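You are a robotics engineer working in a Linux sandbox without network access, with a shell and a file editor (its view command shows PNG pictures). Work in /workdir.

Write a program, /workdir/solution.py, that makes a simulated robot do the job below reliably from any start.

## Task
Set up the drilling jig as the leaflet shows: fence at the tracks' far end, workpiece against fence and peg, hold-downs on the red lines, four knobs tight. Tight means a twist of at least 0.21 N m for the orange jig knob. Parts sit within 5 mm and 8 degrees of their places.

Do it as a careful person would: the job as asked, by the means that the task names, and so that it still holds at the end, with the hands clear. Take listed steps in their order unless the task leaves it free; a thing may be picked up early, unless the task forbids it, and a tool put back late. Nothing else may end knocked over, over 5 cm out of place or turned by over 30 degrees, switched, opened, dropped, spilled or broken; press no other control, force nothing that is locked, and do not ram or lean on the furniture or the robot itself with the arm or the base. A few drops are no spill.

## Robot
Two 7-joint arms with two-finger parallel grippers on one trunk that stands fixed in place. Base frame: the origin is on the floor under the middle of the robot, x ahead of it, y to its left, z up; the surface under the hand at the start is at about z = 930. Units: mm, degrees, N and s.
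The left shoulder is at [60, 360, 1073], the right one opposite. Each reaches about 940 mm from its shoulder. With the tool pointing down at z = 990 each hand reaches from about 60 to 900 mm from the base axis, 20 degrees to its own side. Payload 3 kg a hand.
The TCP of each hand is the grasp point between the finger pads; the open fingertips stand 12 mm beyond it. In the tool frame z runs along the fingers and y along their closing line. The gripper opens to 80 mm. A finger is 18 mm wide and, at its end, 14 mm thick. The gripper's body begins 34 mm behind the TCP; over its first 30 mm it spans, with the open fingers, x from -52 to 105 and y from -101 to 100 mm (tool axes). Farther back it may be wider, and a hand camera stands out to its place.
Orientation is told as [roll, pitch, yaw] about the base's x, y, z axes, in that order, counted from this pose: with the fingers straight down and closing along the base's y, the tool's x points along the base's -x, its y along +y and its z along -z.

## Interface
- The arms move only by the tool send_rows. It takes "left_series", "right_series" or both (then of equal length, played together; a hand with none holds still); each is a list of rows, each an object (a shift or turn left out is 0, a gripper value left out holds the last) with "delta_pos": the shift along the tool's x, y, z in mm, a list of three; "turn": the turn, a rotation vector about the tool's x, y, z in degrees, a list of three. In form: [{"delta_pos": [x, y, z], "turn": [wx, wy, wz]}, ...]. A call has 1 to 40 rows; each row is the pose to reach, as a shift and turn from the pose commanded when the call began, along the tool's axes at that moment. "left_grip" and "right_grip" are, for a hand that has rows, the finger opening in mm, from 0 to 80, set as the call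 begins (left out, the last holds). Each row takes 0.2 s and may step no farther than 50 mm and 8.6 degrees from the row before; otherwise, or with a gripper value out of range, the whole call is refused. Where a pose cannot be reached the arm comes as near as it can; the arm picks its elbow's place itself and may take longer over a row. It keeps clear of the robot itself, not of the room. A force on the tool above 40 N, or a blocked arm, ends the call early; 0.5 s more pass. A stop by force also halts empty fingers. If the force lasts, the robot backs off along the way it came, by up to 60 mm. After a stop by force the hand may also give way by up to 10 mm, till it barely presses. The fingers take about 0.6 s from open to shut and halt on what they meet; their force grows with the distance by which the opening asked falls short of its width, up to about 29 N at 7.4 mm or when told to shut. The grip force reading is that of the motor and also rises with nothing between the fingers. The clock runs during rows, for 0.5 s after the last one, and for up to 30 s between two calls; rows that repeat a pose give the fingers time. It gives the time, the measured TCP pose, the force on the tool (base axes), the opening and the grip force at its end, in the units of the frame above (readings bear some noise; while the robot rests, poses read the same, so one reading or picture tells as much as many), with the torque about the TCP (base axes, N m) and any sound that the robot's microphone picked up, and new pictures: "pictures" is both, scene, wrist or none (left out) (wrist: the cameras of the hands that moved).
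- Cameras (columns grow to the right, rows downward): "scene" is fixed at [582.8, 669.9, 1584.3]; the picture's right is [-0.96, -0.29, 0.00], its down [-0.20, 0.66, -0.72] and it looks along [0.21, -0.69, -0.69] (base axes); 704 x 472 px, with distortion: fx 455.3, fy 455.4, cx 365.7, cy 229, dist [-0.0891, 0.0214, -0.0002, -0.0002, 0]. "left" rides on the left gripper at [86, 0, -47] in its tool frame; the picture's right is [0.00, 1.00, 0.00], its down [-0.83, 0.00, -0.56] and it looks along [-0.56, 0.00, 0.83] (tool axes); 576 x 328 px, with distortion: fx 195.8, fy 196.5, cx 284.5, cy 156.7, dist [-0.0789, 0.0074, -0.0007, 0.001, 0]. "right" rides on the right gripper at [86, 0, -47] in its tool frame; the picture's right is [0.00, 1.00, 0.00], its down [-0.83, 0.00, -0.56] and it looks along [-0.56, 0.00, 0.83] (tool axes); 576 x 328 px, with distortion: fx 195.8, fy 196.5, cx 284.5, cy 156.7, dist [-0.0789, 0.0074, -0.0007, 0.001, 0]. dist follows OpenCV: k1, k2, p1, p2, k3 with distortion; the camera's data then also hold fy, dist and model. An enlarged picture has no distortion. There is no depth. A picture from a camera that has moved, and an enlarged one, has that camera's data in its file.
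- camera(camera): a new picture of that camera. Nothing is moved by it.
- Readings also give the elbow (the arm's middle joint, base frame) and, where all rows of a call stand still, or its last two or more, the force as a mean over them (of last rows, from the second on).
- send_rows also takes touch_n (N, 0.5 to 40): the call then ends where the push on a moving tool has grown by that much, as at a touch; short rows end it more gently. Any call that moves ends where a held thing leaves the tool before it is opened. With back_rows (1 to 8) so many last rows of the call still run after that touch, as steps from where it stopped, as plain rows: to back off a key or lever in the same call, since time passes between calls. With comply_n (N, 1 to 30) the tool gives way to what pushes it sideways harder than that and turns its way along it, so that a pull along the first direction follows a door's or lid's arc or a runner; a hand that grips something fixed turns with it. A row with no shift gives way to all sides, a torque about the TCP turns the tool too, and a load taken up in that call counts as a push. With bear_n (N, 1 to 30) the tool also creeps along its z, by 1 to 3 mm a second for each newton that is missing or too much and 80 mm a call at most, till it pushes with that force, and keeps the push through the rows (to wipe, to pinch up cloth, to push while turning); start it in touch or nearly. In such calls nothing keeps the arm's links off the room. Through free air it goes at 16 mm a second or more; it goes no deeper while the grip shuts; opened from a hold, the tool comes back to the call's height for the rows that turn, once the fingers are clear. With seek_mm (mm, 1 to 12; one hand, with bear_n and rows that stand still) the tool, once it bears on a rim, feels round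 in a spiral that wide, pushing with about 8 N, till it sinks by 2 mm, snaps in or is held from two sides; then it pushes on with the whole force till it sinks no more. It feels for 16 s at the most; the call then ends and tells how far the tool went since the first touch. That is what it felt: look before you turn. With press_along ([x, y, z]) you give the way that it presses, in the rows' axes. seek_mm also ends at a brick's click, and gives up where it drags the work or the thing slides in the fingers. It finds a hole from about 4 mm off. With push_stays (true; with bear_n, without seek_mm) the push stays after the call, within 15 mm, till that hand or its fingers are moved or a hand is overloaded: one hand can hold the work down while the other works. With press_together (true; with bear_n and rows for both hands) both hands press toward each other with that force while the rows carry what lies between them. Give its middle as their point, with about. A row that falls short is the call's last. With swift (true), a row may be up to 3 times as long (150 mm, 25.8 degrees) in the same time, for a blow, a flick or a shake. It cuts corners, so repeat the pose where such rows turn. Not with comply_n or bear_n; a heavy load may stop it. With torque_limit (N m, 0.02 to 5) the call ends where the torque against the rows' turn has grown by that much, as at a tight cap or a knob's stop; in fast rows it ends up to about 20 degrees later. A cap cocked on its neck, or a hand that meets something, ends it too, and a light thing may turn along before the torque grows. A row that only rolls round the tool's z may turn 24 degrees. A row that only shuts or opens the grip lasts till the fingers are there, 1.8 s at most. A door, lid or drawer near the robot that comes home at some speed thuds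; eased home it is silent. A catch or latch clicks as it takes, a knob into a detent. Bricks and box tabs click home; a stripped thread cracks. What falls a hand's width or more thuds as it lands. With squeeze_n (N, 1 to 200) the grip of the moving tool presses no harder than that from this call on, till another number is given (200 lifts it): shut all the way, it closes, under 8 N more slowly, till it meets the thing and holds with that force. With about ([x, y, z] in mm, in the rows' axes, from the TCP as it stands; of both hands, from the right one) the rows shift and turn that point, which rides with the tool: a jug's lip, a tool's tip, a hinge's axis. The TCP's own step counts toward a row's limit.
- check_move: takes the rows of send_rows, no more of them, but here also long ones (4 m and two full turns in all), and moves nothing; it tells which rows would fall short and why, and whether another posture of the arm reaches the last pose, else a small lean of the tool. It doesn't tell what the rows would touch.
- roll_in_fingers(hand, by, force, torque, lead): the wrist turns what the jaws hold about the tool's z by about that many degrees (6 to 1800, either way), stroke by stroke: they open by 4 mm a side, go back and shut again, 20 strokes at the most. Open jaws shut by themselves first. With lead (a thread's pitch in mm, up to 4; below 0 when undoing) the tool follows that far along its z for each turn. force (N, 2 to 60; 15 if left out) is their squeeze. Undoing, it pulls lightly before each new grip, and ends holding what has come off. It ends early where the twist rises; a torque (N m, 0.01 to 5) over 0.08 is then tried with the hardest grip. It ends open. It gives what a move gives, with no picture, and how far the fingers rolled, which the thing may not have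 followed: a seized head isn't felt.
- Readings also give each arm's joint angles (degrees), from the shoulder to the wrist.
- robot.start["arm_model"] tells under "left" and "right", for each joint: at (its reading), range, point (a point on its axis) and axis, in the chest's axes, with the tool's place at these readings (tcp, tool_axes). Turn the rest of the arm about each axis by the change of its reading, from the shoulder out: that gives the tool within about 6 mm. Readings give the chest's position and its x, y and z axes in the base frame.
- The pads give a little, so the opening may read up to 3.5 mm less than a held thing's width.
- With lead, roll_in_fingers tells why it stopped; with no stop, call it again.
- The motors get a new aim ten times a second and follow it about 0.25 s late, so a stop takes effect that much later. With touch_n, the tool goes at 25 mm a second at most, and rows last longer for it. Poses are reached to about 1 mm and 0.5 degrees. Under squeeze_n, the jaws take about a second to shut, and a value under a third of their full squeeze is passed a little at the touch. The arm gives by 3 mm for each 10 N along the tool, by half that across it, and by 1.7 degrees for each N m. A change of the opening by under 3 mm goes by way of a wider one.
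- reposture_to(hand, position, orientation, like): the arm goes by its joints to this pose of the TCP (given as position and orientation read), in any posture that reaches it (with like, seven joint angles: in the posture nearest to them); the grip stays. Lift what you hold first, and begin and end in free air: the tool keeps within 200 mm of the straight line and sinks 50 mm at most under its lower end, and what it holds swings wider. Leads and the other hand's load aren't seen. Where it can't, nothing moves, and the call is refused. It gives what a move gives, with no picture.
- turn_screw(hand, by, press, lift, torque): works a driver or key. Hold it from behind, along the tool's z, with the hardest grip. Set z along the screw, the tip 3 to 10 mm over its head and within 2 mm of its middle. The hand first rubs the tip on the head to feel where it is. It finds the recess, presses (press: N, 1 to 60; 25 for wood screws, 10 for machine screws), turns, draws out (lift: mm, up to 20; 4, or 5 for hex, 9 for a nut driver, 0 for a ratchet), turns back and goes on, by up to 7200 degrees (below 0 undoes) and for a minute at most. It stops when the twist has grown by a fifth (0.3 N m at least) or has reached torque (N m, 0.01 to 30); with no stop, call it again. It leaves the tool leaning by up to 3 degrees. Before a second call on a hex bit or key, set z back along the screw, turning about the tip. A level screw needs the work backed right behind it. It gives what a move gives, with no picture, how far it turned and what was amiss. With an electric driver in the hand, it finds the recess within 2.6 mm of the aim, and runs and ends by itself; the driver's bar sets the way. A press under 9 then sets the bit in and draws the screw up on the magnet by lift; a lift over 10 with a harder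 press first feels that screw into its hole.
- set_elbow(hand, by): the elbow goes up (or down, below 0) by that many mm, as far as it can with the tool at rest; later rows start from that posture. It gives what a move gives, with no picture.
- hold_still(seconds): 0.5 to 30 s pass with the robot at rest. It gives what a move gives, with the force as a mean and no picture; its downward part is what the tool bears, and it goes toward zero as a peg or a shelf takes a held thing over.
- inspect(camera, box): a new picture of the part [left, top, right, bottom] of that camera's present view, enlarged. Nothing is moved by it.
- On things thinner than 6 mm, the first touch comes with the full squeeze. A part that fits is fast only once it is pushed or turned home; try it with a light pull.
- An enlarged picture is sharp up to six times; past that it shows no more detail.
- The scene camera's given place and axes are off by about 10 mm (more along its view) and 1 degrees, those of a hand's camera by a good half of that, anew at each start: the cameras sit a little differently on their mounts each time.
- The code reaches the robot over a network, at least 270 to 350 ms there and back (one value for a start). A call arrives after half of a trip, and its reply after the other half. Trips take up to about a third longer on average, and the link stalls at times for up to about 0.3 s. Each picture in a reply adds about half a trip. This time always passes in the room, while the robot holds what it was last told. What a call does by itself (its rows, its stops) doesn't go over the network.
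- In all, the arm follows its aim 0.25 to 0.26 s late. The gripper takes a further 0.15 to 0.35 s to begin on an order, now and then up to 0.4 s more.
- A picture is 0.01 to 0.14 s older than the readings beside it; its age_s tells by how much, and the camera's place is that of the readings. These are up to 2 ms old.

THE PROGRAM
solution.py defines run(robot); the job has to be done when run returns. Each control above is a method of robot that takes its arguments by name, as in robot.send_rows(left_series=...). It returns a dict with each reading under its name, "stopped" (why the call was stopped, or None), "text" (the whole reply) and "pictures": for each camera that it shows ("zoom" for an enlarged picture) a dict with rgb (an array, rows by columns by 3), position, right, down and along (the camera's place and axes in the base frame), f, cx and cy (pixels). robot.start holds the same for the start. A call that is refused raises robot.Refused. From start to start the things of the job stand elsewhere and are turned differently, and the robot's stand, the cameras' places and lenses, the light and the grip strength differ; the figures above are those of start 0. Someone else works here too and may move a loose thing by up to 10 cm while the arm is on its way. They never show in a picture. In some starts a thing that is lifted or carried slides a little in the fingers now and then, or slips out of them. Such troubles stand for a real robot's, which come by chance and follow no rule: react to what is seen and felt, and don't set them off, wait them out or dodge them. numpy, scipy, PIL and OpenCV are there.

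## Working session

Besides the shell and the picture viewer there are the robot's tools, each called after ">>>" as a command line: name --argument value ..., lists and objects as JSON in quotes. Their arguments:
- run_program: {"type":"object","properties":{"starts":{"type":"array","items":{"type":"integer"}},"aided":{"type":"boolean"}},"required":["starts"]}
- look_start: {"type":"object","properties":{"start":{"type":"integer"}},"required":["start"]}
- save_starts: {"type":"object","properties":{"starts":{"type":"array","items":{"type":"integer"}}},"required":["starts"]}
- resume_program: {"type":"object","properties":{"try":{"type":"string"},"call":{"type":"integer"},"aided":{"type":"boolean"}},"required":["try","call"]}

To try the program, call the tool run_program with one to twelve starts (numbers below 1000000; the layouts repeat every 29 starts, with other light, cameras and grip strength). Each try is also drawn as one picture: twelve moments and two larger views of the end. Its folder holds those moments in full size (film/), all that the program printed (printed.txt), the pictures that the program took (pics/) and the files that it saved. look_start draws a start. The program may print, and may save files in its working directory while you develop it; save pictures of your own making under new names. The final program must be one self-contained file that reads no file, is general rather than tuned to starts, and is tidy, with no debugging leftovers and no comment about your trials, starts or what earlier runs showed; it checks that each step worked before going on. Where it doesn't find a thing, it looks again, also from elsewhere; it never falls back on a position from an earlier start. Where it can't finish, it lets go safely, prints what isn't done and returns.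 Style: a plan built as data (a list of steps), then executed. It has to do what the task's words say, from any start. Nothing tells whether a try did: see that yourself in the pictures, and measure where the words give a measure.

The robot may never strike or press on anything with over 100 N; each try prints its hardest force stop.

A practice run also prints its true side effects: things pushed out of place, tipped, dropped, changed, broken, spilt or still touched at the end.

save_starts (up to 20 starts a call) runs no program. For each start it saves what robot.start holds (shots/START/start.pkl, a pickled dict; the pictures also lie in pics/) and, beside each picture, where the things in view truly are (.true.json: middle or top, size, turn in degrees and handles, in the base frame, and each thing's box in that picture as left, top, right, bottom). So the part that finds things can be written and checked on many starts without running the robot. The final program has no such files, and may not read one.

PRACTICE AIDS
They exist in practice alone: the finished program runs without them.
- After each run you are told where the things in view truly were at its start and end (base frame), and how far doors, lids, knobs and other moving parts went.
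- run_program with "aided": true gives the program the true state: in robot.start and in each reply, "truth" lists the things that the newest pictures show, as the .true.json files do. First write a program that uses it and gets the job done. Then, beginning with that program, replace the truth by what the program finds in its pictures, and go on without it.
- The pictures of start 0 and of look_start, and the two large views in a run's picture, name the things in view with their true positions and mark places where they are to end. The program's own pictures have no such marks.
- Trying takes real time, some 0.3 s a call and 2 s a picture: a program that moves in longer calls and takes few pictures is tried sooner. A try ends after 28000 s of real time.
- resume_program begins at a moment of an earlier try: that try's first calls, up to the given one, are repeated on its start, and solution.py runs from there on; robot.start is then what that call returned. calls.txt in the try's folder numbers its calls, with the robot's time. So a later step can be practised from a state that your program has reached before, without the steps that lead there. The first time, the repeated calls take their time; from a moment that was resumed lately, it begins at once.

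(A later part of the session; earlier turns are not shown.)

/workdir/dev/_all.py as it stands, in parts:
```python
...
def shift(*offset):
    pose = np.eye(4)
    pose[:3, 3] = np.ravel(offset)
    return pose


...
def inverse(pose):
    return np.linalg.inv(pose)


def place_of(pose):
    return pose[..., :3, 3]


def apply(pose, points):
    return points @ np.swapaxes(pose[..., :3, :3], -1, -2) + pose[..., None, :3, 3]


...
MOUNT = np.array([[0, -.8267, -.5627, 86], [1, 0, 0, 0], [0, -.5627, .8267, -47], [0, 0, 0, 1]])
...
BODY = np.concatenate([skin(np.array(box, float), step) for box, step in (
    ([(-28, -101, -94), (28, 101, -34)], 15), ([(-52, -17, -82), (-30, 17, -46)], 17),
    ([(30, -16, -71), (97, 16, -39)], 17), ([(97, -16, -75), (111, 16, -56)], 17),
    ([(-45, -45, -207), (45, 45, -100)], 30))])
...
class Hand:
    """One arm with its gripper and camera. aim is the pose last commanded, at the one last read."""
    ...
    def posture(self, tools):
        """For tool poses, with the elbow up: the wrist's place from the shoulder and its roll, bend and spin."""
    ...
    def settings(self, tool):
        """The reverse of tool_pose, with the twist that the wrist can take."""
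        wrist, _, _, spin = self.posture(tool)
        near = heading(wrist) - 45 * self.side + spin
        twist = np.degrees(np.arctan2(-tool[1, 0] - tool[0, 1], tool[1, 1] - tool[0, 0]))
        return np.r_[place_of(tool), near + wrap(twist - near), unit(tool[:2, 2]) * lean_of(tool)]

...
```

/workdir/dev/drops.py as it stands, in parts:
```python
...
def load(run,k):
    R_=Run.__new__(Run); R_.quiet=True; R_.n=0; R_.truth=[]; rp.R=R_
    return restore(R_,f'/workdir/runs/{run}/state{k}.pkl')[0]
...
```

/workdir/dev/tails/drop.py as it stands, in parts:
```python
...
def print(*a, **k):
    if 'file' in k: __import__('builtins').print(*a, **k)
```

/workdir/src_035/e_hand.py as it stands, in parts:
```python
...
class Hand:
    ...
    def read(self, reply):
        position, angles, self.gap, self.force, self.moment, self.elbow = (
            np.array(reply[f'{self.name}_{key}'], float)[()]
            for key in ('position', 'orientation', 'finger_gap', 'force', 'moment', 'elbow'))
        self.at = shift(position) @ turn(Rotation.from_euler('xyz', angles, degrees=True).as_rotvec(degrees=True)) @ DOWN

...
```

>>> run_program --starts '[207,208,209,210,211,212,213,214,215,216,217,218]'

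```text
start 207: the program ran to its end; ended at 1872 s after 925 calls; force stops 0; side effects: none; picture: runs/035_start207/film.png
truly, at the start (base frame, mm): stop peg middle [842.0, 325.0, 964.0], turned 93.0 degrees; walnut jig fence middle [715.0, 247.0, 958.0], turned 0.0 degrees; cherry workpiece middle [655.0, -169.0, 952.0], turned 0.0 degrees; hold-down arm middle [527.0, -97.0, 942.0], turned -74.0 degrees; hold-down arm middle [585.0, -381.0, 937.0], turned -122.0 degrees; track bolt middle [802.0, 439.0, 955.0], turned 11.0 degrees; track bolt middle [638.0, 300.0, 967.0], turned 111.0 degrees; track bolt middle [888.0, 304.0, 967.0], turned 99.0 degrees; track bolt middle [906.0, 246.0, 967.0], turned 127.0 degrees; orange jig knob middle [615.0, -245.0, 953.0], turned 180.0 degrees; orange jig knob middle [637.0, -318.0, 953.0], turned 3.0 degrees; orange jig knob middle [778.0, -194.0, 953.0], turned -27.0 degrees; orange jig knob middle [744.0, -296.0, 953.0], turned 161.0 degrees; drill table middle [710.0, 40.0, 960.0], turned -90.0 degrees; jig parts board middle [740.0, 40.0, 946.0], turned -90.0 degrees
truly, at the end (base frame, mm): stop peg middle [758.0, 113.0, 980.0], turned 73.0 degrees; walnut jig fence middle [795.0, 39.0, 994.0], turned -90.0 degrees; cherry workpiece middle [742.0, 40.0, 988.0], turned 90.0 degrees; hold-down arm middle [729.0, 129.0, 994.0], turned 90.0 degrees; hold-down arm middle [732.0, -52.0, 994.0], turned -91.0 degrees; track bolt middle [795.0, 139.0, 993.0], turned -93.0 degrees; track bolt middle [795.0, -61.0, 993.0], turned 87.0 degrees; track bolt middle [730.0, 139.0, 993.0], turned -93.0 degrees; track bolt middle [731.0, -61.0, 993.0], turned 89.0 degrees; orange jig knob middle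 [730.0, 139.0, 1021.0], turned -8.0 degrees; orange jig knob middle [731.0, -61.0, 1021.0], turned -91.0 degrees; orange jig knob middle [795.0, 139.0, 1021.0], turned -156.0 degrees; orange jig knob middle [795.0, -61.0, 1021.0], turned -14.0 degrees; end chest top drawer middle [514.0, -580.0, 785.0], slid to 0.0 (shut 0.0, open 420.0); spare bar lamp middle [528.0, 767.0, 941.0], turned -172.0 degrees; long cardboard box middle [740.0, -680.0, 1030.0], turned -178.0 degrees
truly, parts that move: end chest top drawer slides from 0 (shut) to 420 (open) mm: 0 at the start, 0 to 0 on the way, 0 at the end; end chest second drawer slides from 0 (shut) to 420 (open) mm: 0 at the start, 0 to 0 on the way, 0 at the end
the jig is set up

start 208: the program ran to its end; ended at 1918 s after 962 calls; force stops 0; side effects: none; picture: runs/035_start208/film.png
truly, at the start (base frame, mm): stop peg middle [808.0, 250.0, 964.0], turned 147.0 degrees; walnut jig fence middle [765.0, 197.0, 958.0], turned 0.0 degrees; cherry workpiece middle [705.0, -219.0, 952.0], turned 0.0 degrees; hold-down arm middle [775.0, -437.0, 937.0], turned -64.0 degrees; hold-down arm middle [593.0, -206.0, 943.0], turned 117.0 degrees; track bolt middle [732.0, 409.0, 955.0], turned 170.0 degrees; track bolt middle [598.0, 121.0, 955.0], turned -17.0 degrees; track bolt middle [579.0, 226.0, 955.0], turned 10.0 degrees; track bolt middle [572.0, 298.0, 955.0], turned 10.0 degrees; orange jig knob middle [649.0, -298.0, 953.0], turned -6.0 degrees; orange jig knob middle [563.0, -294.0, 941.0], turned 154.0 degrees; orange jig knob middle [713.0, -281.0, 953.0], turned -174.0 degrees; orange jig knob middle [790.0, -336.0, 953.0], turned -123.0 degrees; drill table middle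 [760.0, -10.0, 960.0], turned -90.0 degrees; jig parts board middle [790.0, -10.0, 946.0], turned -90.0 degrees
truly, at the end (base frame, mm): stop peg middle [808.0, 63.0, 980.0], turned -165.0 degrees; walnut jig fence middle [845.0, -12.0, 994.0], turned -90.0 degrees; cherry workpiece middle [792.0, -10.0, 988.0], turned 90.0 degrees; hold-down arm middle [782.0, -102.0, 994.0], turned -89.0 degrees; hold-down arm middle [780.0, 79.0, 994.0], turned 90.0 degrees; track bolt middle [846.0, -111.0, 993.0], turned 88.0 degrees; track bolt middle [845.0, 89.0, 993.0], turned -91.0 degrees; track bolt middle [780.0, 89.0, 993.0], turned -93.0 degrees; track bolt middle [782.0, -111.0, 993.0], turned -90.0 degrees; orange jig knob middle [845.0, 89.0, 1021.0], turned -20.0 degrees; orange jig knob middle [780.0, 89.0, 1021.0], turned 13.0 degrees; orange jig knob middle [782.0, -111.0, 1021.0], turned 67.0 degrees; orange jig knob middle [846.0, -111.0, 1021.0], turned 31.0 degrees; spare bar lamp middle [577.0, 717.0, 941.0], turned -172.0 degrees; end chest top drawer middle [564.0, -630.0, 785.0], slid to 0.0 (shut 0.0, open 420.0)
truly, parts that move: end chest top drawer slides from 0 (shut) to 420 (open) mm: 0 at the start, 0 to 0 on the way, 0 at the end
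workpiece: the work slipped out of the fingers
the jig is set up

start 209: the program ran to its end; ended at 2100 s after 1046 calls; force stops 0; side effects: none; picture: runs/035_start209/film.png
truly, at the start (base frame, mm): stop peg middle [858.0, 392.0, 964.0], turned -125.0 degrees; walnut jig fence middle [715.0, 247.0, 958.0], turned 0.0 degrees; cherry workpiece middle [655.0, -169.0, 952.0], turned 0.0 degrees; hold-down arm middle [530.0, -74.0, 937.0], turned 91.0 degrees; hold-down arm middle [856.0, -287.0, 949.0], turned 72.0 degrees; track bolt middle [703.0, 465.0, 938.0], turned -6.0 degrees; track bolt middle [658.0, 436.0, 955.0], turned 8.0 degrees; track bolt middle [904.0, 233.0, 967.0], turned 53.0 degrees; track bolt middle [909.0, 187.0, 967.0], turned 39.0 degrees; orange jig knob middle [628.0, -228.0, 953.0], turned -2.0 degrees; orange jig knob middle [592.0, -306.0, 953.0], turned 48.0 degrees; orange jig knob middle [765.0, -252.0, 953.0], turned 1.0 degrees; orange jig knob middle [776.0, -322.0, 953.0], turned 158.0 degrees; drill table middle [710.0, 40.0, 960.0], turned -90.0 degrees; jig parts board middle [740.0, 40.0, 946.0], turned -90.0 degrees
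truly, at the end (base frame, mm): stop peg middle [758.0, 114.0, 980.0], turned 147.0 degrees; walnut jig fence middle [795.0, 40.0, 994.0], turned 90.0 degrees; cherry workpiece middle [742.0, 40.0, 988.0], turned 90.0 degrees; hold-down arm middle [730.0, 131.0, 994.0], turned 90.0 degrees; hold-down arm middle [731.0, -51.0, 994.0], turned -90.0 degrees; track bolt middle [732.0, -60.0, 993.0], turned -93.0 degrees; track bolt middle [794.0, 140.0, 993.0], turned -93.0 degrees; track bolt middle [795.0, -60.0, 993.0], turned -91.0 degrees; track bolt middle [730.0, 140.0, 993.0], turned 87.0 degrees; orange jig knob middle [732.0, -60.0, 1021.0], turned -168.0 degrees; orange jig knob middle [730.0, 140.0, 1021.0], turned 151.0 degrees; orange jig knob middle [795.0, -60.0, 1021.0], turned 176.0 degrees; orange jig knob middle [794.0, 140.0, 1021.0], turned 18.0 degrees; end chest top drawer middle [514.0, -580.0, 785.0], slid to 0.0 (shut 0.0, open 420.0); spare bar lamp middle [528.0, 767.0, 941.0], turned -172.0 degrees; long cardboard box middle [740.0, -680.0, 1030.0], turned -178.0 degrees
truly, parts that move: narrow chest top drawer slides from 0 (shut) to 420 (open) mm: 0 at the start, 0 to 0 on the way, 0 at the end; narrow chest second drawer slides from 0 (shut) to 420 (open) mm: 0 at the start, 0 to 0 on the way, 0 at the end; end chest top drawer slides from 0 (shut) to 420 (open) mm: 0 at the start, 0 to 0 on the way, 0 at the end
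right clamp bolt: the bolt is no longer where it lay
right clamp bolt: the bolt slipped out of the fingers
the jig is set up

start 210: the program ran to its end; ended at 1780 s after 910 calls; force stops 0; side effects: none; picture: runs/035_start210/film.png
truly, at the start (base frame, mm): stop peg middle [889.0, 362.0, 964.0], turned 39.0 degrees; walnut jig fence middle [715.0, 247.0, 958.0], turned 0.0 degrees; cherry workpiece middle [655.0, -169.0, 952.0], turned 0.0 degrees; hold-down arm middle [810.0, -186.0, 958.0], turned -128.0 degrees; hold-down arm middle [785.0, -380.0, 937.0], turned 153.0 degrees; track bolt middle [523.0, 345.0, 955.0], turned -115.0 degrees; track bolt middle [843.0, 377.0, 967.0], turned 135.0 degrees; track bolt middle [544.0, 107.0, 955.0], turned 106.0 degrees; track bolt middle [589.0, 322.0, 967.0], turned -34.0 degrees; orange jig knob middle [535.0, -207.0, 941.0], turned 103.0 degrees; orange jig knob middle [589.0, -274.0, 953.0], turned 150.0 degrees; orange jig knob middle [712.0, -258.0, 953.0], turned 73.0 degrees; orange jig knob middle [648.0, -368.0, 941.0], turned -87.0 degrees; drill table middle [710.0, 40.0, 960.0], turned -90.0 degrees
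truly, at the end (base frame, mm): stop peg middle [758.0, 114.0, 980.0], turned -45.0 degrees; walnut jig fence middle [795.0, 41.0, 994.0], turned -90.0 degrees; cherry workpiece middle [742.0, 41.0, 988.0], turned 90.0 degrees; hold-down arm middle [731.0, 131.0, 994.0], turned 91.0 degrees; hold-down arm middle [730.0, -51.0, 994.0], turned -89.0 degrees; track bolt middle [731.0, 140.0, 993.0], turned -93.0 degrees; track bolt middle [730.0, -60.0, 993.0], turned 87.0 degrees; track bolt middle [795.0, 140.0, 993.0], turned 87.0 degrees; track bolt middle [795.0, -60.0, 993.0], turned -93.0 degrees; orange jig knob middle [731.0, 140.0, 1021.0], turned -14.0 degrees; orange jig knob middle [795.0, 140.0, 1021.0], turned 36.0 degrees; orange jig knob middle [795.0, -60.0, 1021.0], turned -123.0 degrees; orange jig knob middle [730.0, -60.0, 1021.0], turned 128.0 degrees; spare bar lamp middle [528.0, 767.0, 941.0], turned -172.0 degrees; long cardboard box middle [740.0, -680.0, 1030.0], turned -178.0 degrees
the jig is set up

start 211: the program ran to its end; ended at 2085 s after 1008 calls; force stops 0; side effects: none; picture: runs/035_start211/film.png
truly, at the start (base frame, mm): stop peg middle [793.0, 434.0, 952.0], turned 167.0 degrees; walnut jig fence middle [725.0, 271.0, 958.0], turned 1.0 degrees; cherry workpiece middle [655.0, -169.0, 952.0], turned 0.0 degrees; hold-down arm middle [765.0, -184.0, 955.0], turned 109.0 degrees; hold-down arm middle [850.0, -201.0, 958.0], turned -90.0 degrees; track bolt middle [715.0, 395.0, 967.0], turned 85.0 degrees; track bolt middle [792.0, 376.0, 967.0], turned -76.0 degrees; track bolt middle [861.0, 78.0, 967.0], turned -108.0 degrees; track bolt middle [672.0, 433.0, 955.0], turned 22.0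 degrees; orange jig knob middle [508.0, -251.0, 941.0], turned 175.0 degrees; orange jig knob middle [623.0, -353.0, 941.0], turned 82.0 degrees; orange jig knob middle [667.0, -235.0, 953.0], turned -44.0 degrees; orange jig knob middle [736.0, -376.0, 941.0], turned 36.0 degrees; drill table middle [710.0, 40.0, 960.0], turned -90.0 degrees; jig parts board middle [740.0, 40.0, 946.0], turned -90.0 degrees
truly, at the end (base frame, mm): stop peg middle [758.0, 113.0, 980.0], turned 142.0 degrees; walnut jig fence middle [795.0, 39.0, 994.0], turned -90.0 degrees; cherry workpiece middle [742.0, 40.0, 988.0], turned 90.0 degrees; hold-down arm middle [730.0, -51.0, 994.0], turned -92.0 degrees; hold-down arm middle [731.0, 130.0, 994.0], turned 91.0 degrees; track bolt middle [795.0, 140.0, 993.0], turned 87.0 degrees; track bolt middle [730.0, -60.0, 993.0], turned -93.0 degrees; track bolt middle [795.0, -60.0, 993.0], turned 88.0 degrees; track bolt middle [730.0, 140.0, 993.0], turned -93.0 degrees; orange jig knob middle [730.0, 140.0, 1021.0], turned -52.0 degrees; orange jig knob middle [730.0, -60.0, 1021.0], turned -53.0 degrees; orange jig knob middle [795.0, -60.0, 1021.0], turned 115.0 degrees; orange jig knob middle [795.0, 140.0, 1021.0], turned -95.0 degrees; end chest top drawer middle [514.0, -580.0, 785.0], slid to 0.0 (shut 0.0, open 420.0); spare bar lamp middle [528.0, 767.0, 941.0], turned -172.0 degrees; long cardboard box middle [740.0, -680.0, 1030.0], turned -178.0 degrees
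truly, parts that move: end chest top drawer slides from 0 (shut) to 420 (open) mm: 0 at the start, 0 to 0 on the way, 0 at the end; end chest second drawer slides from 0 (shut) to 420 (open) mm: 0 at the start, 0 to 0 on the way, 0 at the end
the jig is set up

start 212: the program ran to its end; ended at 1857 s after 954 calls; force stops 0; side effects: none; picture: runs/035_start212/film.png
truly, at the start (base frame, mm): stop peg middle [764.0, 258.0, 964.0], turned -129.0 degrees; walnut jig fence middle [735.0, 190.0, 958.0], turned 5.0 degrees; cherry workpiece middle [655.0, -219.0, 952.0], turned 0.0 degrees; hold-down arm middle [790.0, -251.0, 958.0], turned -90.0 degrees; hold-down arm middle [732.0, -418.0, 937.0], turned -16.0 degrees; track bolt middle [771.0, 383.0, 955.0], turned 23.0 degrees; track bolt middle [580.0, 289.0, 967.0], turned 103.0 degrees; track bolt middle [822.0, 358.0, 967.0], turned -98.0 degrees; track bolt middle [876.0, 285.0, 967.0], turned 167.0 degrees; orange jig knob middle [615.0, -329.0, 953.0], turned -28.0 degrees; orange jig knob middle [611.0, -459.0, 941.0], turned 14.0 degrees; orange jig knob middle [744.0, -310.0, 953.0], turned -5.0 degrees; orange jig knob middle [670.0, -436.0, 941.0], turned -158.0 degrees; drill table middle [710.0, -10.0, 960.0], turned -90.0 degrees; jig parts board middle [740.0, -10.0, 946.0], turned -90.0 degrees
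truly, at the end (base frame, mm): stop peg middle [758.0, 64.0, 980.0], turned -134.0 degrees; walnut jig fence middle [795.0, -10.0, 994.0], turned 90.0 degrees; cherry workpiece middle [742.0, -9.0, 988.0], turned 90.0 degrees; hold-down arm middle [729.0, 81.0, 994.0], turned 90.0 degrees; hold-down arm middle [730.0, -101.0, 994.0], turned -89.0 degrees; track bolt middle [795.0, -110.0, 993.0], turned -92.0 degrees; track bolt middle [729.0, 90.0, 993.0], turned 89.0 degrees; track bolt middle [795.0, 90.0, 993.0], turned -92.0 degrees; track bolt middle [731.0, -110.0, 993.0], turned 87.0 degrees; orange jig knob middle [795.0, 90.0, 1021.0], turned -58.0 degrees; orange jig knob middle [729.0, 90.0, 1021.0], turned 154.0 degrees; orange jig knob middle [795.0, -110.0, 1021.0], turned 176.0 degrees; orange jig knob middle [731.0, -110.0, 1021.0], turned 75.0 degrees; spare bar lamp middle [527.0, 717.0, 941.0], turned -172.0 degrees; end chest top drawer middle [514.0, -630.0, 785.0], slid to 0.0 (shut 0.0, open 420.0)
truly, parts that move: end chest top drawer slides from 0 (shut) to 420 (open) mm: 0 at the start, 0 to 0 on the way, 0 at the end; end chest second drawer slides from 0 (shut) to 420 (open) mm: 0 at the start, 0 to 0 on the way, 0 at the end
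the jig is set up

start 213: the program ran to its end; ended at 2308 s after 1109 calls; force stops 0; side effects: none; picture: runs/035_start213/film.png
truly, at the start (base frame, mm): stop peg middle [877.0, 309.0, 964.0], turned -27.0 degrees; walnut jig fence middle [715.0, 247.0, 958.0], turned 0.0 degrees; cherry workpiece middle [655.0, -169.0, 952.0], turned 0.0 degrees; hold-down arm middle [821.0, -343.0, 950.0], turned -144.0 degrees; hold-down arm middle [779.0, -261.0, 949.0], turned 21.0 degrees; track bolt middle [513.0, 51.0, 937.0], turned -6.0 degrees; track bolt middle [778.0, 382.0, 967.0], turned 22.0 degrees; track bolt middle [562.0, 377.0, 967.0], turned 124.0 degrees; track bolt middle [613.0, 460.0, 955.0], turned -53.0 degrees; orange jig knob middle [615.0, -245.0, 953.0], turned 180.0 degrees; orange jig knob middle [545.0, -272.0, 945.0], turned 79.0 degrees; orange jig knob middle [668.0, -234.0, 953.0], turned 9.0 degrees; orange jig knob middle [664.0, -395.0, 941.0], turned -91.0 degrees; drill table middle [710.0, 40.0, 960.0], turned -90.0 degrees; jig parts board middle [740.0, 40.0, 946.0], turned -90.0 degrees
truly, at the end (base frame, mm): stop peg middle [758.0, 113.0, 980.0], turned -150.0 degrees; walnut jig fence middle [794.0, 38.0, 994.0], turned -90.0 degrees; cherry workpiece middle [741.0, 40.0, 988.0], turned 90.0 degrees; hold-down arm middle [729.0, -52.0, 994.0], turned -91.0 degrees; hold-down arm middle [730.0, 130.0, 994.0], turned 92.0 degrees; track bolt middle [795.0, 139.0, 993.0], turned -93.0 degrees; track bolt middle [794.0, -61.0, 993.0], turned -93.0 degrees; track bolt middle [729.0, -61.0, 993.0], turned 87.0 degrees; track bolt middle [731.0, 139.0, 993.0], turned -93.0 degrees; orange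 jig knob middle [794.0, -61.0, 1021.0], turned -74.0 degrees; orange jig knob middle [731.0, 139.0, 1021.0], turned 68.0 degrees; orange jig knob middle [795.0, 139.0, 1021.0], turned -166.0 degrees; orange jig knob middle [729.0, -61.0, 1021.0], turned 87.0 degrees; end chest top drawer middle [514.0, -580.0, 785.0], slid to 0.0 (shut 0.0, open 420.0); spare bar lamp middle [528.0, 767.0, 941.0], turned -172.0 degrees; long cardboard box middle [740.0, -680.0, 1030.0], turned -178.0 degrees
truly, parts that move: end chest top drawer slides from 0 (shut) to 420 (open) mm: 0 at the start, 0 to 0 on the way, 0 at the end; narrow chest top drawer slides from 0 (shut) to 420 (open) mm: 0 at the start, 0 to 0 on the way, 0 at the end
right fence knob: the knob is no longer where it lay
the jig is set up

start 214: the program ran to its end; ended at 1960 s after 969 calls; force stops 0; side effects: none; picture: runs/035_start214/film.png
truly, at the start (base frame, mm): stop peg middle [804.0, 438.0, 964.0], turned -128.0 degrees; walnut jig fence middle [712.0, 338.0, 958.0], turned 163.0 degrees; cherry workpiece middle [655.0, -119.0, 952.0], turned 0.0 degrees; hold-down arm middle [780.0, -120.0, 958.0], turned -118.0 degrees; hold-down arm middle [786.0, -298.0, 943.0], turned -78.0 degrees; track bolt middle [563.0, 438.0, 967.0], turned -50.0 degrees; track bolt middle [549.0, 154.0, 955.0], turned -177.0 degrees; track bolt middle [850.0, 452.0, 967.0], turned -130.0 degrees; track bolt middle [904.0, 367.0, 967.0], turned 83.0 degrees; orange jig knob middle [615.0, -195.0, 953.0], turned 180.0 degrees; orange jig knob middle [615.0, -260.0, 953.0], turned 180.0 degrees; orange jig knob middle [717.0, -195.0, 953.0], turned -119.0 degrees; orange jig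 knob middle [775.0, -227.0, 953.0], turned -84.0 degrees; drill table middle [710.0, 90.0, 960.0], turned -90.0 degrees; jig parts board middle [740.0, 90.0, 946.0], turned -90.0 degrees
truly, at the end (base frame, mm): stop peg middle [759.0, 164.0, 980.0], turned -165.0 degrees; walnut jig fence middle [795.0, 89.0, 994.0], turned 90.0 degrees; cherry workpiece middle [742.0, 91.0, 988.0], turned -90.0 degrees; hold-down arm middle [732.0, 181.0, 994.0], turned 90.0 degrees; hold-down arm middle [731.0, -1.0, 994.0], turned -89.0 degrees; track bolt middle [795.0, -10.0, 993.0], turned -92.0 degrees; track bolt middle [796.0, 190.0, 993.0], turned -93.0 degrees; track bolt middle [732.0, 190.0, 993.0], turned 87.0 degrees; track bolt middle [731.0, -10.0, 993.0], turned -93.0 degrees; orange jig knob middle [796.0, 190.0, 1021.0], turned 82.0 degrees; orange jig knob middle [732.0, 190.0, 1021.0], turned 67.0 degrees; orange jig knob middle [731.0, -10.0, 1021.0], turned 145.0 degrees; orange jig knob middle [795.0, -10.0, 1021.0], turned 46.0 degrees; long cardboard box middle [740.0, -630.0, 1030.0], turned -178.0 degrees
left fence knob: the knob is no longer where it lay
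the jig is set up

start 215: the program ran to its end; ended at 1817 s after 883 calls; force stops 0; side effects: none; picture: runs/035_start215/film.png
truly, at the start (base frame, mm): stop peg middle [823.0, 407.0, 964.0], turned -171.0 degrees; walnut jig fence middle [715.0, 247.0, 958.0], turned 0.0 degrees; cherry workpiece middle [655.0, -169.0, 952.0], turned 0.0 degrees; hold-down arm middle [815.0, -173.0, 958.0], turned -74.0 degrees; hold-down arm middle [790.0, -364.0, 942.0], turned 8.0 degrees; track bolt middle [676.0, 356.0, 967.0], turned -23.0 degrees; track bolt middle [687.0, 471.0, 955.0], turned 156.0 degrees; track bolt middle [525.0, 293.0, 955.0], turned -55.0 degrees; track bolt middle [844.0, 366.0, 967.0], turned 135.0 degrees; orange jig knob middle [537.0, -253.0, 941.0], turned -131.0 degrees; orange jig knob middle [572.0, -392.0, 941.0], turned -148.0 degrees; orange jig knob middle [708.0, -245.0, 953.0], turned -111.0 degrees; orange jig knob middle [667.0, -323.0, 953.0], turned 70.0 degrees; drill table middle [710.0, 40.0, 960.0], turned -90.0 degrees; jig parts board middle [740.0, 40.0, 946.0], turned -90.0 degrees
truly, at the end (base frame, mm): stop peg middle [758.0, 113.0, 980.0], turned 165.0 degrees; walnut jig fence middle [794.0, 39.0, 994.0], turned 90.0 degrees; cherry workpiece middle [741.0, 41.0, 988.0], turned 90.0 degrees; hold-down arm middle [730.0, 130.0, 994.0], turned 92.0 degrees; hold-down arm middle [729.0, -51.0, 994.0], turned -92.0 degrees; track bolt middle [794.0, -61.0, 993.0], turned -93.0 degrees; track bolt middle [795.0, 139.0, 993.0], turned 87.0 degrees; track bolt middle [729.0, 140.0, 993.0], turned -93.0 degrees; track bolt middle [730.0, -60.0, 993.0], turned 87.0 degrees; orange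 jig knob middle [729.0, 140.0, 1021.0], turned -171.0 degrees; orange jig knob middle [730.0, -60.0, 1021.0], turned 78.0 degrees; orange jig knob middle [795.0, 139.0, 1021.0], turned 167.0 degrees; orange jig knob middle [794.0, -61.0, 1021.0], turned -134.0 degrees; end chest top drawer middle [514.0, -580.0, 785.0], slid to 0.0 (shut 0.0, open 420.0); spare bar lamp middle [528.0, 767.0, 941.0], turned -172.0 degrees; long cardboard box middle [740.0, -680.0, 1030.0], turned -178.0 degrees
truly, parts that move: end chest top drawer slides from 0 (shut) to 420 (open) mm: 0 at the start, 0 to 0 on the way, 0 at the end; narrow chest top drawer slides from 0 (shut) to 420 (open) mm: 0 at the start, 0 to 0 on the way, 0 at the end; end chest second drawer slides from 0 (shut) to 420 (open) mm: 0 at the start, 0 to 0 on the way, 0 at the end
right fence knob: the knob has been moved
left fence knob: the knob is no longer where it lay
the jig is set up

start 216: the program ran to its end; ended at 2222 s after 1094 calls; force stops 0; side effects: none; picture: runs/035_start216/film.png
truly, at the start (base frame, mm): stop peg middle [887.0, 373.0, 964.0], turned 103.0 degrees; walnut jig fence middle [757.0, 230.0, 958.0], turned 1.0 degrees; cherry workpiece middle [655.0, -169.0, 952.0], turned 0.0 degrees; hold-down arm middle [810.0, -151.0, 958.0], turned 156.0 degrees; hold-down arm middle [831.0, -313.0, 949.0], turned -163.0 degrees; track bolt middle [744.0, 292.0, 967.0], turned 100.0 degrees; track bolt middle [844.0, 395.0, 967.0], turned -37.0 degrees; track bolt middle [874.0, 300.0, 967.0], turned -66.0 degrees; track bolt middle [529.0, 416.0, 955.0], turned -135.0 degrees; orange jig knob middle [588.0, -245.0, 953.0], turned -117.0 degrees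; orange jig knob middle [620.0, -403.0, 941.0], turned -149.0 degrees; orange jig knob middle [680.0, -285.0, 953.0], turned 128.0 degrees; orange jig knob middle [739.0, -385.0, 941.0], turned 147.0 degrees; drill table middle [710.0, 40.0, 960.0], turned -90.0 degrees; jig parts board middle [740.0, 40.0, 946.0], turned -90.0 degrees
truly, at the end (base frame, mm): stop peg middle [759.0, 114.0, 980.0], turned 13.0 degrees; walnut jig fence middle [796.0, 40.0, 994.0], turned -90.0 degrees; cherry workpiece middle [743.0, 41.0, 988.0], turned 90.0 degrees; hold-down arm middle [731.0, 130.0, 994.0], turned 91.0 degrees; hold-down arm middle [731.0, -50.0, 994.0], turned -91.0 degrees; track bolt middle [795.0, 140.0, 993.0], turned 87.0 degrees; track bolt middle [732.0, 140.0, 993.0], turned -93.0 degrees; track bolt middle [731.0, -60.0, 993.0], turned -93.0 degrees; track bolt middle [795.0, -60.0, 993.0], turned -92.0 degrees; orange jig knob middle [795.0, 140.0, 1021.0], turned 138.0 degrees; orange jig knob middle [731.0, -60.0, 1021.0], turned 87.0 degrees; orange jig knob middle [795.0, -60.0, 1021.0], turned -65.0 degrees; orange jig knob middle [732.0, 140.0, 1021.0], turned 46.0 degrees; end chest top drawer middle [514.0, -580.0, 785.0], slid to 0.0 (shut 0.0, open 420.0); spare bar lamp middle [528.0, 767.0, 941.0], turned -172.0 degrees; long cardboard box middle [741.0, -684.0, 1030.0], turned -178.0 degrees
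truly, parts that move: end chest top drawer slides from 0 (shut) to 420 (open) mm: 0 at the start, 0 to 0 on the way, 0 at the end; end chest second drawer slides from 0 (shut) to 420 (open) mm: 0 at the start, 0 to 0 on the way, 0 at the end
right fence knob: the knob slipped out of the fingers
the jig is set up

start 217: the program ran to its end; ended at 2227 s after 1050 calls; force stops 0; side effects: none; picture: runs/035_start217/film.png
truly, at the start (base frame, mm): stop peg middle [845.0, 409.0, 964.0], turned -79.0 degrees; walnut jig fence middle [683.0, 250.0, 958.0], turned -6.0 degrees; cherry workpiece middle [655.0, -169.0, 952.0], turned 0.0 degrees; hold-down arm middle [726.0, -371.0, 943.0], turned -95.0 degrees; hold-down arm middle [850.0, -201.0, 958.0], turned -90.0 degrees; track bolt middle [679.0, 456.0, 955.0], turned -45.0 degrees; track bolt middle [544.0, 166.0, 955.0], turned -96.0 degrees; track bolt middle [610.0, 428.0, 955.0], turned 77.0 degrees; track bolt middle [515.0, 396.0, 937.0], turned -171.0 degrees; orange jig knob middle [615.0, -245.0, 953.0], turned 180.0 degrees; orange jig knob middle [555.0, -349.0, 945.0], turned 179.0 degrees; orange jig knob middle [736.0, -281.0, 953.0], turned -12.0 degrees; orange jig knob middle [654.0, -392.0, 941.0], turned 14.0 degrees; drill table middle [710.0, 40.0, 960.0], turned -90.0 degrees; jig parts board middle [740.0, 40.0, 946.0], turned -90.0 degrees
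truly, at the end (base frame, mm): stop peg middle [759.0, 113.0, 980.0], turned -54.0 degrees; walnut jig fence middle [795.0, 39.0, 994.0], turned 90.0 degrees; cherry workpiece middle [742.0, 40.0, 988.0], turned 90.0 degrees; hold-down arm middle [729.0, -51.0, 994.0], turned -90.0 degrees; hold-down arm middle [731.0, 130.0, 994.0], turned 91.0 degrees; track bolt middle [795.0, -61.0, 993.0], turned -92.0 degrees; track bolt middle [796.0, 139.0, 993.0], turned -93.0 degrees; track bolt middle [731.0, 139.0, 993.0], turned 87.0 degrees; track bolt middle [730.0, -61.0, 993.0], turned 87.0 degrees; orange jig knob middle [796.0, 139.0, 1021.0], turned 79.0 degrees; orange jig knob middle [731.0, 139.0, 1021.0], turned 130.0 degrees; orange jig knob middle [795.0, -61.0, 1021.0], turned 167.0 degrees; orange jig knob middle [730.0, -61.0, 1021.0], turned -93.0 degrees; spare bar lamp middle [528.0, 767.0, 941.0], turned -172.0 degrees; long cardboard box middle [740.0, -680.0, 1030.0], turned -178.0 degrees
right clamp bolt: the bolt is no longer where it lay
the jig is set up

start 218: the program ran to its end; ended at 2147 s after 1009 calls; force stops 0; side effects: none; picture: runs/035_start218/film.png
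truly, at the start (base frame, mm): stop peg middle [725.0, 445.0, 938.0], turned 10.0 degrees; walnut jig fence middle [715.0, 247.0, 958.0], turned 0.0 degrees; cherry workpiece middle [655.0, -169.0, 952.0], turned 0.0 degrees; hold-down arm middle [867.0, -213.0, 949.0], turned -134.0 degrees; hold-down arm middle [780.0, -362.0, 942.0], turned -174.0 degrees; track bolt middle [576.0, 375.0, 967.0], turned -4.0 degrees; track bolt middle [530.0, 46.0, 955.0], turned 161.0 degrees; track bolt middle [533.0, 294.0, 955.0], turned 94.0 degrees; track bolt middle [663.0, 325.0, 967.0], turned -156.0 degrees; orange jig knob middle [538.0, -210.0, 941.0], turned -104.0 degrees; orange jig knob middle [529.0, -326.0, 941.0], turned 11.0 degrees; orange jig knob middle [715.0, -258.0, 953.0], turned 88.0 degrees; orange jig knob middle [685.0, -368.0, 941.0], turned 77.0 degrees; drill table middle [710.0, 40.0, 960.0], turned -90.0 degrees; jig parts board middle [740.0, 40.0, 946.0], turned -90.0 degrees
truly, at the end (base frame, mm): stop peg middle [759.0, 113.0, 980.0], turned 139.0 degrees; walnut jig fence middle [796.0, 39.0, 994.0], turned -90.0 degrees; cherry workpiece middle [742.0, 40.0, 988.0], turned 90.0 degrees; hold-down arm middle [731.0, 130.0, 994.0], turned 91.0 degrees; hold-down arm middle [730.0, -51.0, 994.0], turned -89.0 degrees; track bolt middle [731.0, 139.0, 993.0], turned -93.0 degrees; track bolt middle [796.0, 139.0, 993.0], turned 88.0 degrees; track bolt middle [731.0, -61.0, 993.0], turned 87.0 degrees; track bolt middle [795.0, -61.0, 993.0], turned 88.0 degrees; orange jig knob middle [731.0, 139.0, 1021.0], turned 175.0 degrees; orange jig knob middle [731.0, -61.0, 1021.0], turned -100.0 degrees; orange jig knob middle [795.0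, -61.0, 1021.0], turned -125.0 degrees; orange jig knob middle [796.0, 139.0, 1021.0], turned -99.0 degrees; spare bar lamp middle [527.0, 767.0, 941.0], turned -172.0 degrees; long cardboard box middle [740.0, -680.0, 1030.0], turned -178.0 degrees
truly, parts that move: end chest top drawer slides from 0 (shut) to 420 (open) mm: 0 at the start, 0 to 0 on the way, 0 at the end; end chest second drawer slides from 0 (shut) to 420 (open) mm: 0 at the start, 0 to 0 on the way, 0 at the end
workpiece: the work is no longer where it lay
the jig is set up
```

```bash
cd /workdir; ls runs/035_start216 runs/035_start216/film; cat runs/035_start216/printed.txt; python3 - <<'E'
import glob,json,os
fs=sorted(glob.glob('/workdir/runs/035_start216/pics/*.json'),key=lambda f:int(os.path.basename(f).split('_')[0]))
print(len(fs)); print(open(fs[5]).read()[:500])
for f in fs:
    d=json.load(open(f)); p=d.get('position')
    if p and p[1]<-330: print(os.path.basename(f),[round(v) for v in p],[round(v,2) for v in d['along']],[round(v,2) for v in d['right']])
E
grep -h -o '"name": "long cardboard box"[^}]*' -r shots/13/*.true.json shots/13/pics/*.true.json 2>/dev/null | head -2; grep -l "cardboard" -r shots --include=*.true.json | head -3; sed -n 175,231p src/e_hand.py
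```

```text
runs/035_start216:
calls.txt
film
film.png
pics
printed.txt
solution.py

runs/035_start216/film:
00_0s.png
01_52s.png
02_117s.png
03_188s.png
04_309s.png
05_482s.png
06_750s.png
07_926s.png
08_1149s.png
09_1425s.png
10_1851s.png
11_2222s.png
right fence knob: the knob slipped out of the fingers
the jig is set up
236
{"position": [508.3, -28.5, 1134.7], "right": [0.0077, 1.0, 0.0007], "down": [0.8272, -0.0068, 0.5619], "along": [0.5619, -0.0038, -0.8272], "f": 659.8, "cx": 375.8, "cy": -105.6, "age_s": 0.025}
152_zoom.json [826, -383, 1184] [-0.14, 0.15, -0.98] [-0.23, -0.97, -0.12]
155_zoom.json [702, -434, 1183] [-0.14, 0.15, -0.98] [-0.23, -0.97, -0.12]
163_zoom.json [576, -414, 1183] [-0.14, 0.15, -0.98] [-0.23, -0.97, -0.12]
407_zoom.json [760, -422, 1070] [-0.15, 0.29, -0.94] [-0.89, -0.46, -0.0]
411_zoom.json [782, -470, 1009] [-0.32, 0.62, -0.72] [-0.89, -0.46, -0.0]
450_zoom.json [822, -384, 1184] [-0.14, 0.14, -0.98] [-0.24, -0.97, -0.11]
456_zoom.json [703, -436, 1186] [-0.14, 0.14, -0.98] [-0.24, -0.97, -0.11]
463_zoom.json [572, -414, 1184] [-0.14, 0.14, -0.98] [-0.24, -0.96, -0.11]
505_zoom.json [686, -331, 1085] [-0.05, 0.32, -0.95] [-0.99, -0.15, -0.0]
510_zoom.json [691, -380, 1023] [-0.1, 0.69, -0.72] [-0.99, -0.14, -0.0]
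907_zoom.json [841, -354, 1082] [-0.09, 0.31, -0.95] [-0.96, -0.29, -0.0]
912_zoom.json [724, -344, 1056] [0.46, 0.13, -0.88] [-0.29, 0.96, -0.01]
937_zoom.json [598, -438, 1074] [0.16, 0.28, -0.95] [-0.87, 0.49, -0.0]
941_zoom.json [575, -477, 1029] [0.28, 0.48, -0.83] [-0.87, 0.49, -0.0]
1021_zoom.json [734, -344, 1073] [-0.06, 0.27, -0.96] [0.97, 0.24, 0.0]
shots/3/pics/000_scene.true.json
shots/3/pics/000_right.true.json
shots/3/pics/000_left.true.json
            hand=self.name, position=place_of(over).tolist(),
            orientation=Rotation.from_matrix((over @ DOWN)[:3, :3]).as_euler('xyz', degrees=True).tolist(),
            like=np.r_[-self.side * heading(wrist), 0, 0, 110, -self.side * roll, bend, self.side * spin - 45].tolist()))
        self.aim = self.at

    def set_fingers(self, gap):
        self.follow([self.aim], gap)

    def headroom(self, ground, tools, *gaps):
        """How high the hand and its load are over the ground near them."""
        points = [apply(tools, BODY), *(finger_points(tools, np.full(len(tools), gap)) for gap in gaps)]
        if self.load:
            points.append(apply(tools @ self.held, self.load.shape.edges[::2, 0]))
        return ground.above(np.concatenate(points, 1), 12).min(1)

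    def route(self, ground, goal, gap):
        """Up, across as low as is safe, and down; gives the way up and the rest."""
        start, end = self.settings(self.aim), self.settings(goal)
        way = np.array([self.aim, *self.sweep(start, end, 35, 7.5)])
        for _ in range(2):
            need = maximum_filter1d(way[:, 2, 3] + 12 - self.headroom(ground, way, self.gap, gap), 3)
            need = np.minimum(np.maximum.accumulate(need), np.maximum.accumulate(need[::-1])[::-1])
            lifts = np.maximum(np.minimum(need, CEILING) - way[:, 2, 3], 0)
            way = np.array([self.within_reach(shift(lift * Z) @ tool) for lift, tool in zip(lifts, way)])
        across = [pose for a, b in zip(way, way[1:]) for pose in between(a, b, 48, 8.4)]
        up, down = self.sweep(start, self.settings(way[0]), 18, 8), self.sweep(self.settings(way[-1]), end, 18, 8)
        return up, up[-1:] + across + across[-1:] * (len(down) > 1) + down

    def travel(self, ground, goal, gap=None):
        """Go to a pose over whatever lies between, by the joints if the arm can't follow the plain way."""
        for detour in (goal, tool_pose(self.settings(self.aim) * (1, 1, 1, 0, 0, 0)), goal, None):
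            up, rest = self.route(ground, goal, self.gap if gap is None else gap)
            if self.can_follow(up + rest):
                break
            if detour is None:
                raise Trouble(f'the {self.name} hand cannot get there')
            with contextlib.suppress(self.robot.Refused):
                self.swing(ground, detour)
        if gap is not None and abs(gap - self.gap) > 3 and up[-1][2, 3] > self.aim[2, 3] + 3:
            self.follow(up)
            up = []
        self.follow(up + rest, gap)
        self.raise_elbow()

    def look(self, point=None, size=None):
        """The camera's whole picture, or size mm of it round a point."""
        whole = np.array([576, 328])
        box = np.r_[0, 0, whole]
        if point is not None:
            seen = apply(inverse(self.at @ self.mount), point[None])[0]
            flat = seen[:2] / max(seen[2], 20)
            square = min(flat @ flat, 3)
            bent = flat * (1 + self.lens['dist'][0] * square + self.lens['dist'][1] * square ** 2)
            half = np.clip(size * self.lens['f'] / max(seen[2], 20) * np.hypot(1, flat[1]) / whole[1], .17, 1) * whole / 2
            centre = np.clip(self.lens['f'] * bent + (self.lens['cx'], self.lens['cy']), half, whole - half)
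            box = np.r_[centre - half, centre + half]
        return View(self.robot.inspect(camera=self.name, box=box.round().astype(int).tolist())['pictures']['zoom'], self)
```

View /workdir/runs/035_start216/film.png

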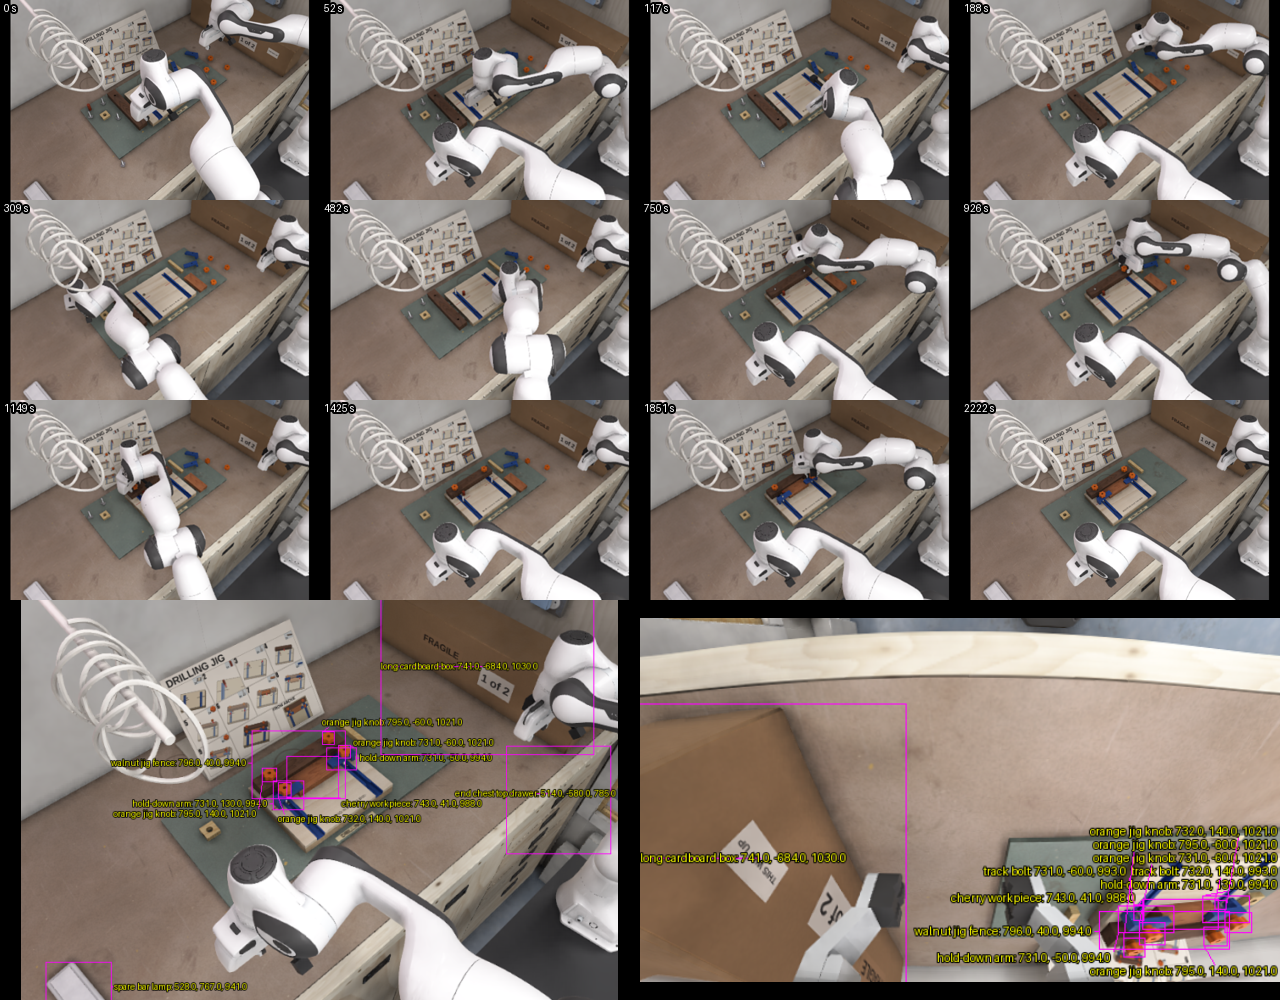

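```bash
cd /workdir && python3 - <<'E'
import json,glob,collections
seen=collections.OrderedDict()
for s in range(29):
    for f in glob.glob(f'shots/{s}/pics/*.true.json'):
        d=json.load(open(f)); th=d['things'] if isinstance(d,dict) else d
        tab=[t for t in th if t['name']=='drill table']
        for t in th:
            if t['name'] in ('long cardboard box','spare bar lamp') and tab:
                c=t.get('centre'); T=tab[0]['centre']
                seen.setdefault((t['name'],round(c[0]-T[0]),round(c[1]-T[1]),c[2],str(t.get('size')),t.get('yaw')),[]).append(s)
for k,v in seen.items(): print(k,sorted(set(v)))
E
cat > dev/t51.py <<'E'
import rp,json
from rp import *
class Rb:
    start=pickle.load(open('/workdir/shots/13/start.pkl','rb'))
h=Hand(Rb,'right',-1)
for n in (152,155,163,407,411,450,456,463,505,510,907,912,937,941,1021):
    d=json.load(open(f'/workdir/runs/035_start216/pics/{n}_zoom.json'))
    C=shift(np.array(d['position'])); C[:3,:3]=np.c_[d['right'],d['down'],d['along']]
    T=C@inverse(MOUNT); w=h.posture(T)
    print(n,h.settings(T).round(),'wrist',(w[0]+h.shoulder).round(),'flange',(place_of(T)-207*T[:3,2]).round(),'roll',round(w[1]),'body ymin',apply(T,BODY)[:,1].min().round())
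E
cd dev; python3 t51.py; sed -n 400,470p ../runs/035_start216/calls.txt | grep -v -E "check_move|inspect" | tr '\n' ';'; grep -c reposture ../runs/035_start216/calls.txt; grep -E "reposture" ../runs/035_start216/calls.txt
```

```text
('long cardboard box', 30, -720, 1030.0, '[760.0, 180.0, 200.0]', -178.0) [3, 10]
152 [ 770. -360. 1107.  165.   25.    0.] wrist [ 603. -361. 1257.] flange [ 683. -362. 1294.] roll 1 body ymin -466.0
155 [ 647. -411. 1105.  165.   25.    0.] wrist [ 481. -399. 1256.] flange [ 559. -413. 1293.] roll 5 body ymin -517.0
163 [ 520. -391. 1106.  165.   25.    0.] wrist [ 353. -382. 1256.] flange [ 432. -393. 1293.] roll 4 body ymin -497.0
407 [ 728. -359. 1002.  118.    7.  -13.] wrist [ 617. -333. 1196.] flange [ 702. -311. 1202.] roll -18 body ymin -448.0
411 [ 739. -388.  977.  118.   -5.    9.] wrist [ 668. -407. 1190.] flange [ 755. -420. 1181.] roll 9 body ymin -504.0
450 [ 767. -362. 1106.  165.   25.   -0.] wrist [ 599. -361. 1256.] flange [ 679. -361. 1293.] roll 0 body ymin -467.0
456 [ 648. -414. 1108.  165.   25.   -0.] wrist [ 481. -400. 1258.] flange [ 560. -413. 1296.] roll 4 body ymin -518.0
463 [ 517. -391. 1106.  165.   25.   -0.] wrist [ 350. -381. 1256.] flange [ 429. -390. 1293.] roll 3 body ymin -496.0
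505 [ 676. -261. 1017.   98.    2.  -15.] wrist [ 586. -239. 1222.] flange [ 668. -207. 1217.] roll -17 body ymin -354.0
510 [ 678. -288.  991.   98.   -1.   10.] wrist [ 595. -319. 1198.] flange [ 683. -323. 1195.] roll 12 body ymin -412.0
907 [ 820. -286. 1013.  107.    5.  -15.] wrist [ 719. -256. 1212.] flange [ 804. -234. 1213.] roll -16 body ymin -379.0
912 [ 801. -321. 1001.   17.   -5.   -2.] wrist [ 734. -319. 1215.] flange [ 821. -314. 1206.] roll -2 body ymin -424.0
937 [ 633. -377. 1006.   60.   -8.  -13.] wrist [ 574. -342. 1220.] flange [ 659. -329. 1205.] roll -14 body ymin -465.0
941 [ 617. -403.  981.   60.   -0.   -0.] wrist [ 529. -395. 1188.] flange [ 617. -401. 1188.] roll -1 body ymin -507.0
1021 [ 739. -362.  977.  -76.  -12.   49.] wrist [ 702. -499. 1152.] flange [ 777. -517. 1110.] roll 43 body ymin -555.0
400 736.3 s send_rows;403 740.2 s send_rows;406 744.3 s send_rows;409 749.4 s send_rows;412 754.6 s send_rows;415 758.6 s send_rows;418 762.1 s send_rows;421 769.3 s send_rows;423 775.9 s send_rows;426 779.5 s send_rows;429 783.8 s send_rows;432 788.2 s send_rows;435 791.6 s send_rows;438 795.4 s send_rows;441 798.6 s send_rows;444 802.0 s send_rows;447 808.3 s send_rows;451 821.0 s send_rows;453 825.9 s send_rows;457 834.0 s send_rows;459 837.0 s send_rows;460 838.2 s send_rows;461 839.6 s send_rows;462 841.3 s send_rows;464 844.9 s send_rows;466 847.0 s send_rows;467 848.0 s send_rows;468 849.9 s send_rows;469 853.3 s send_rows;470 855.1 s send_rows;0
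```

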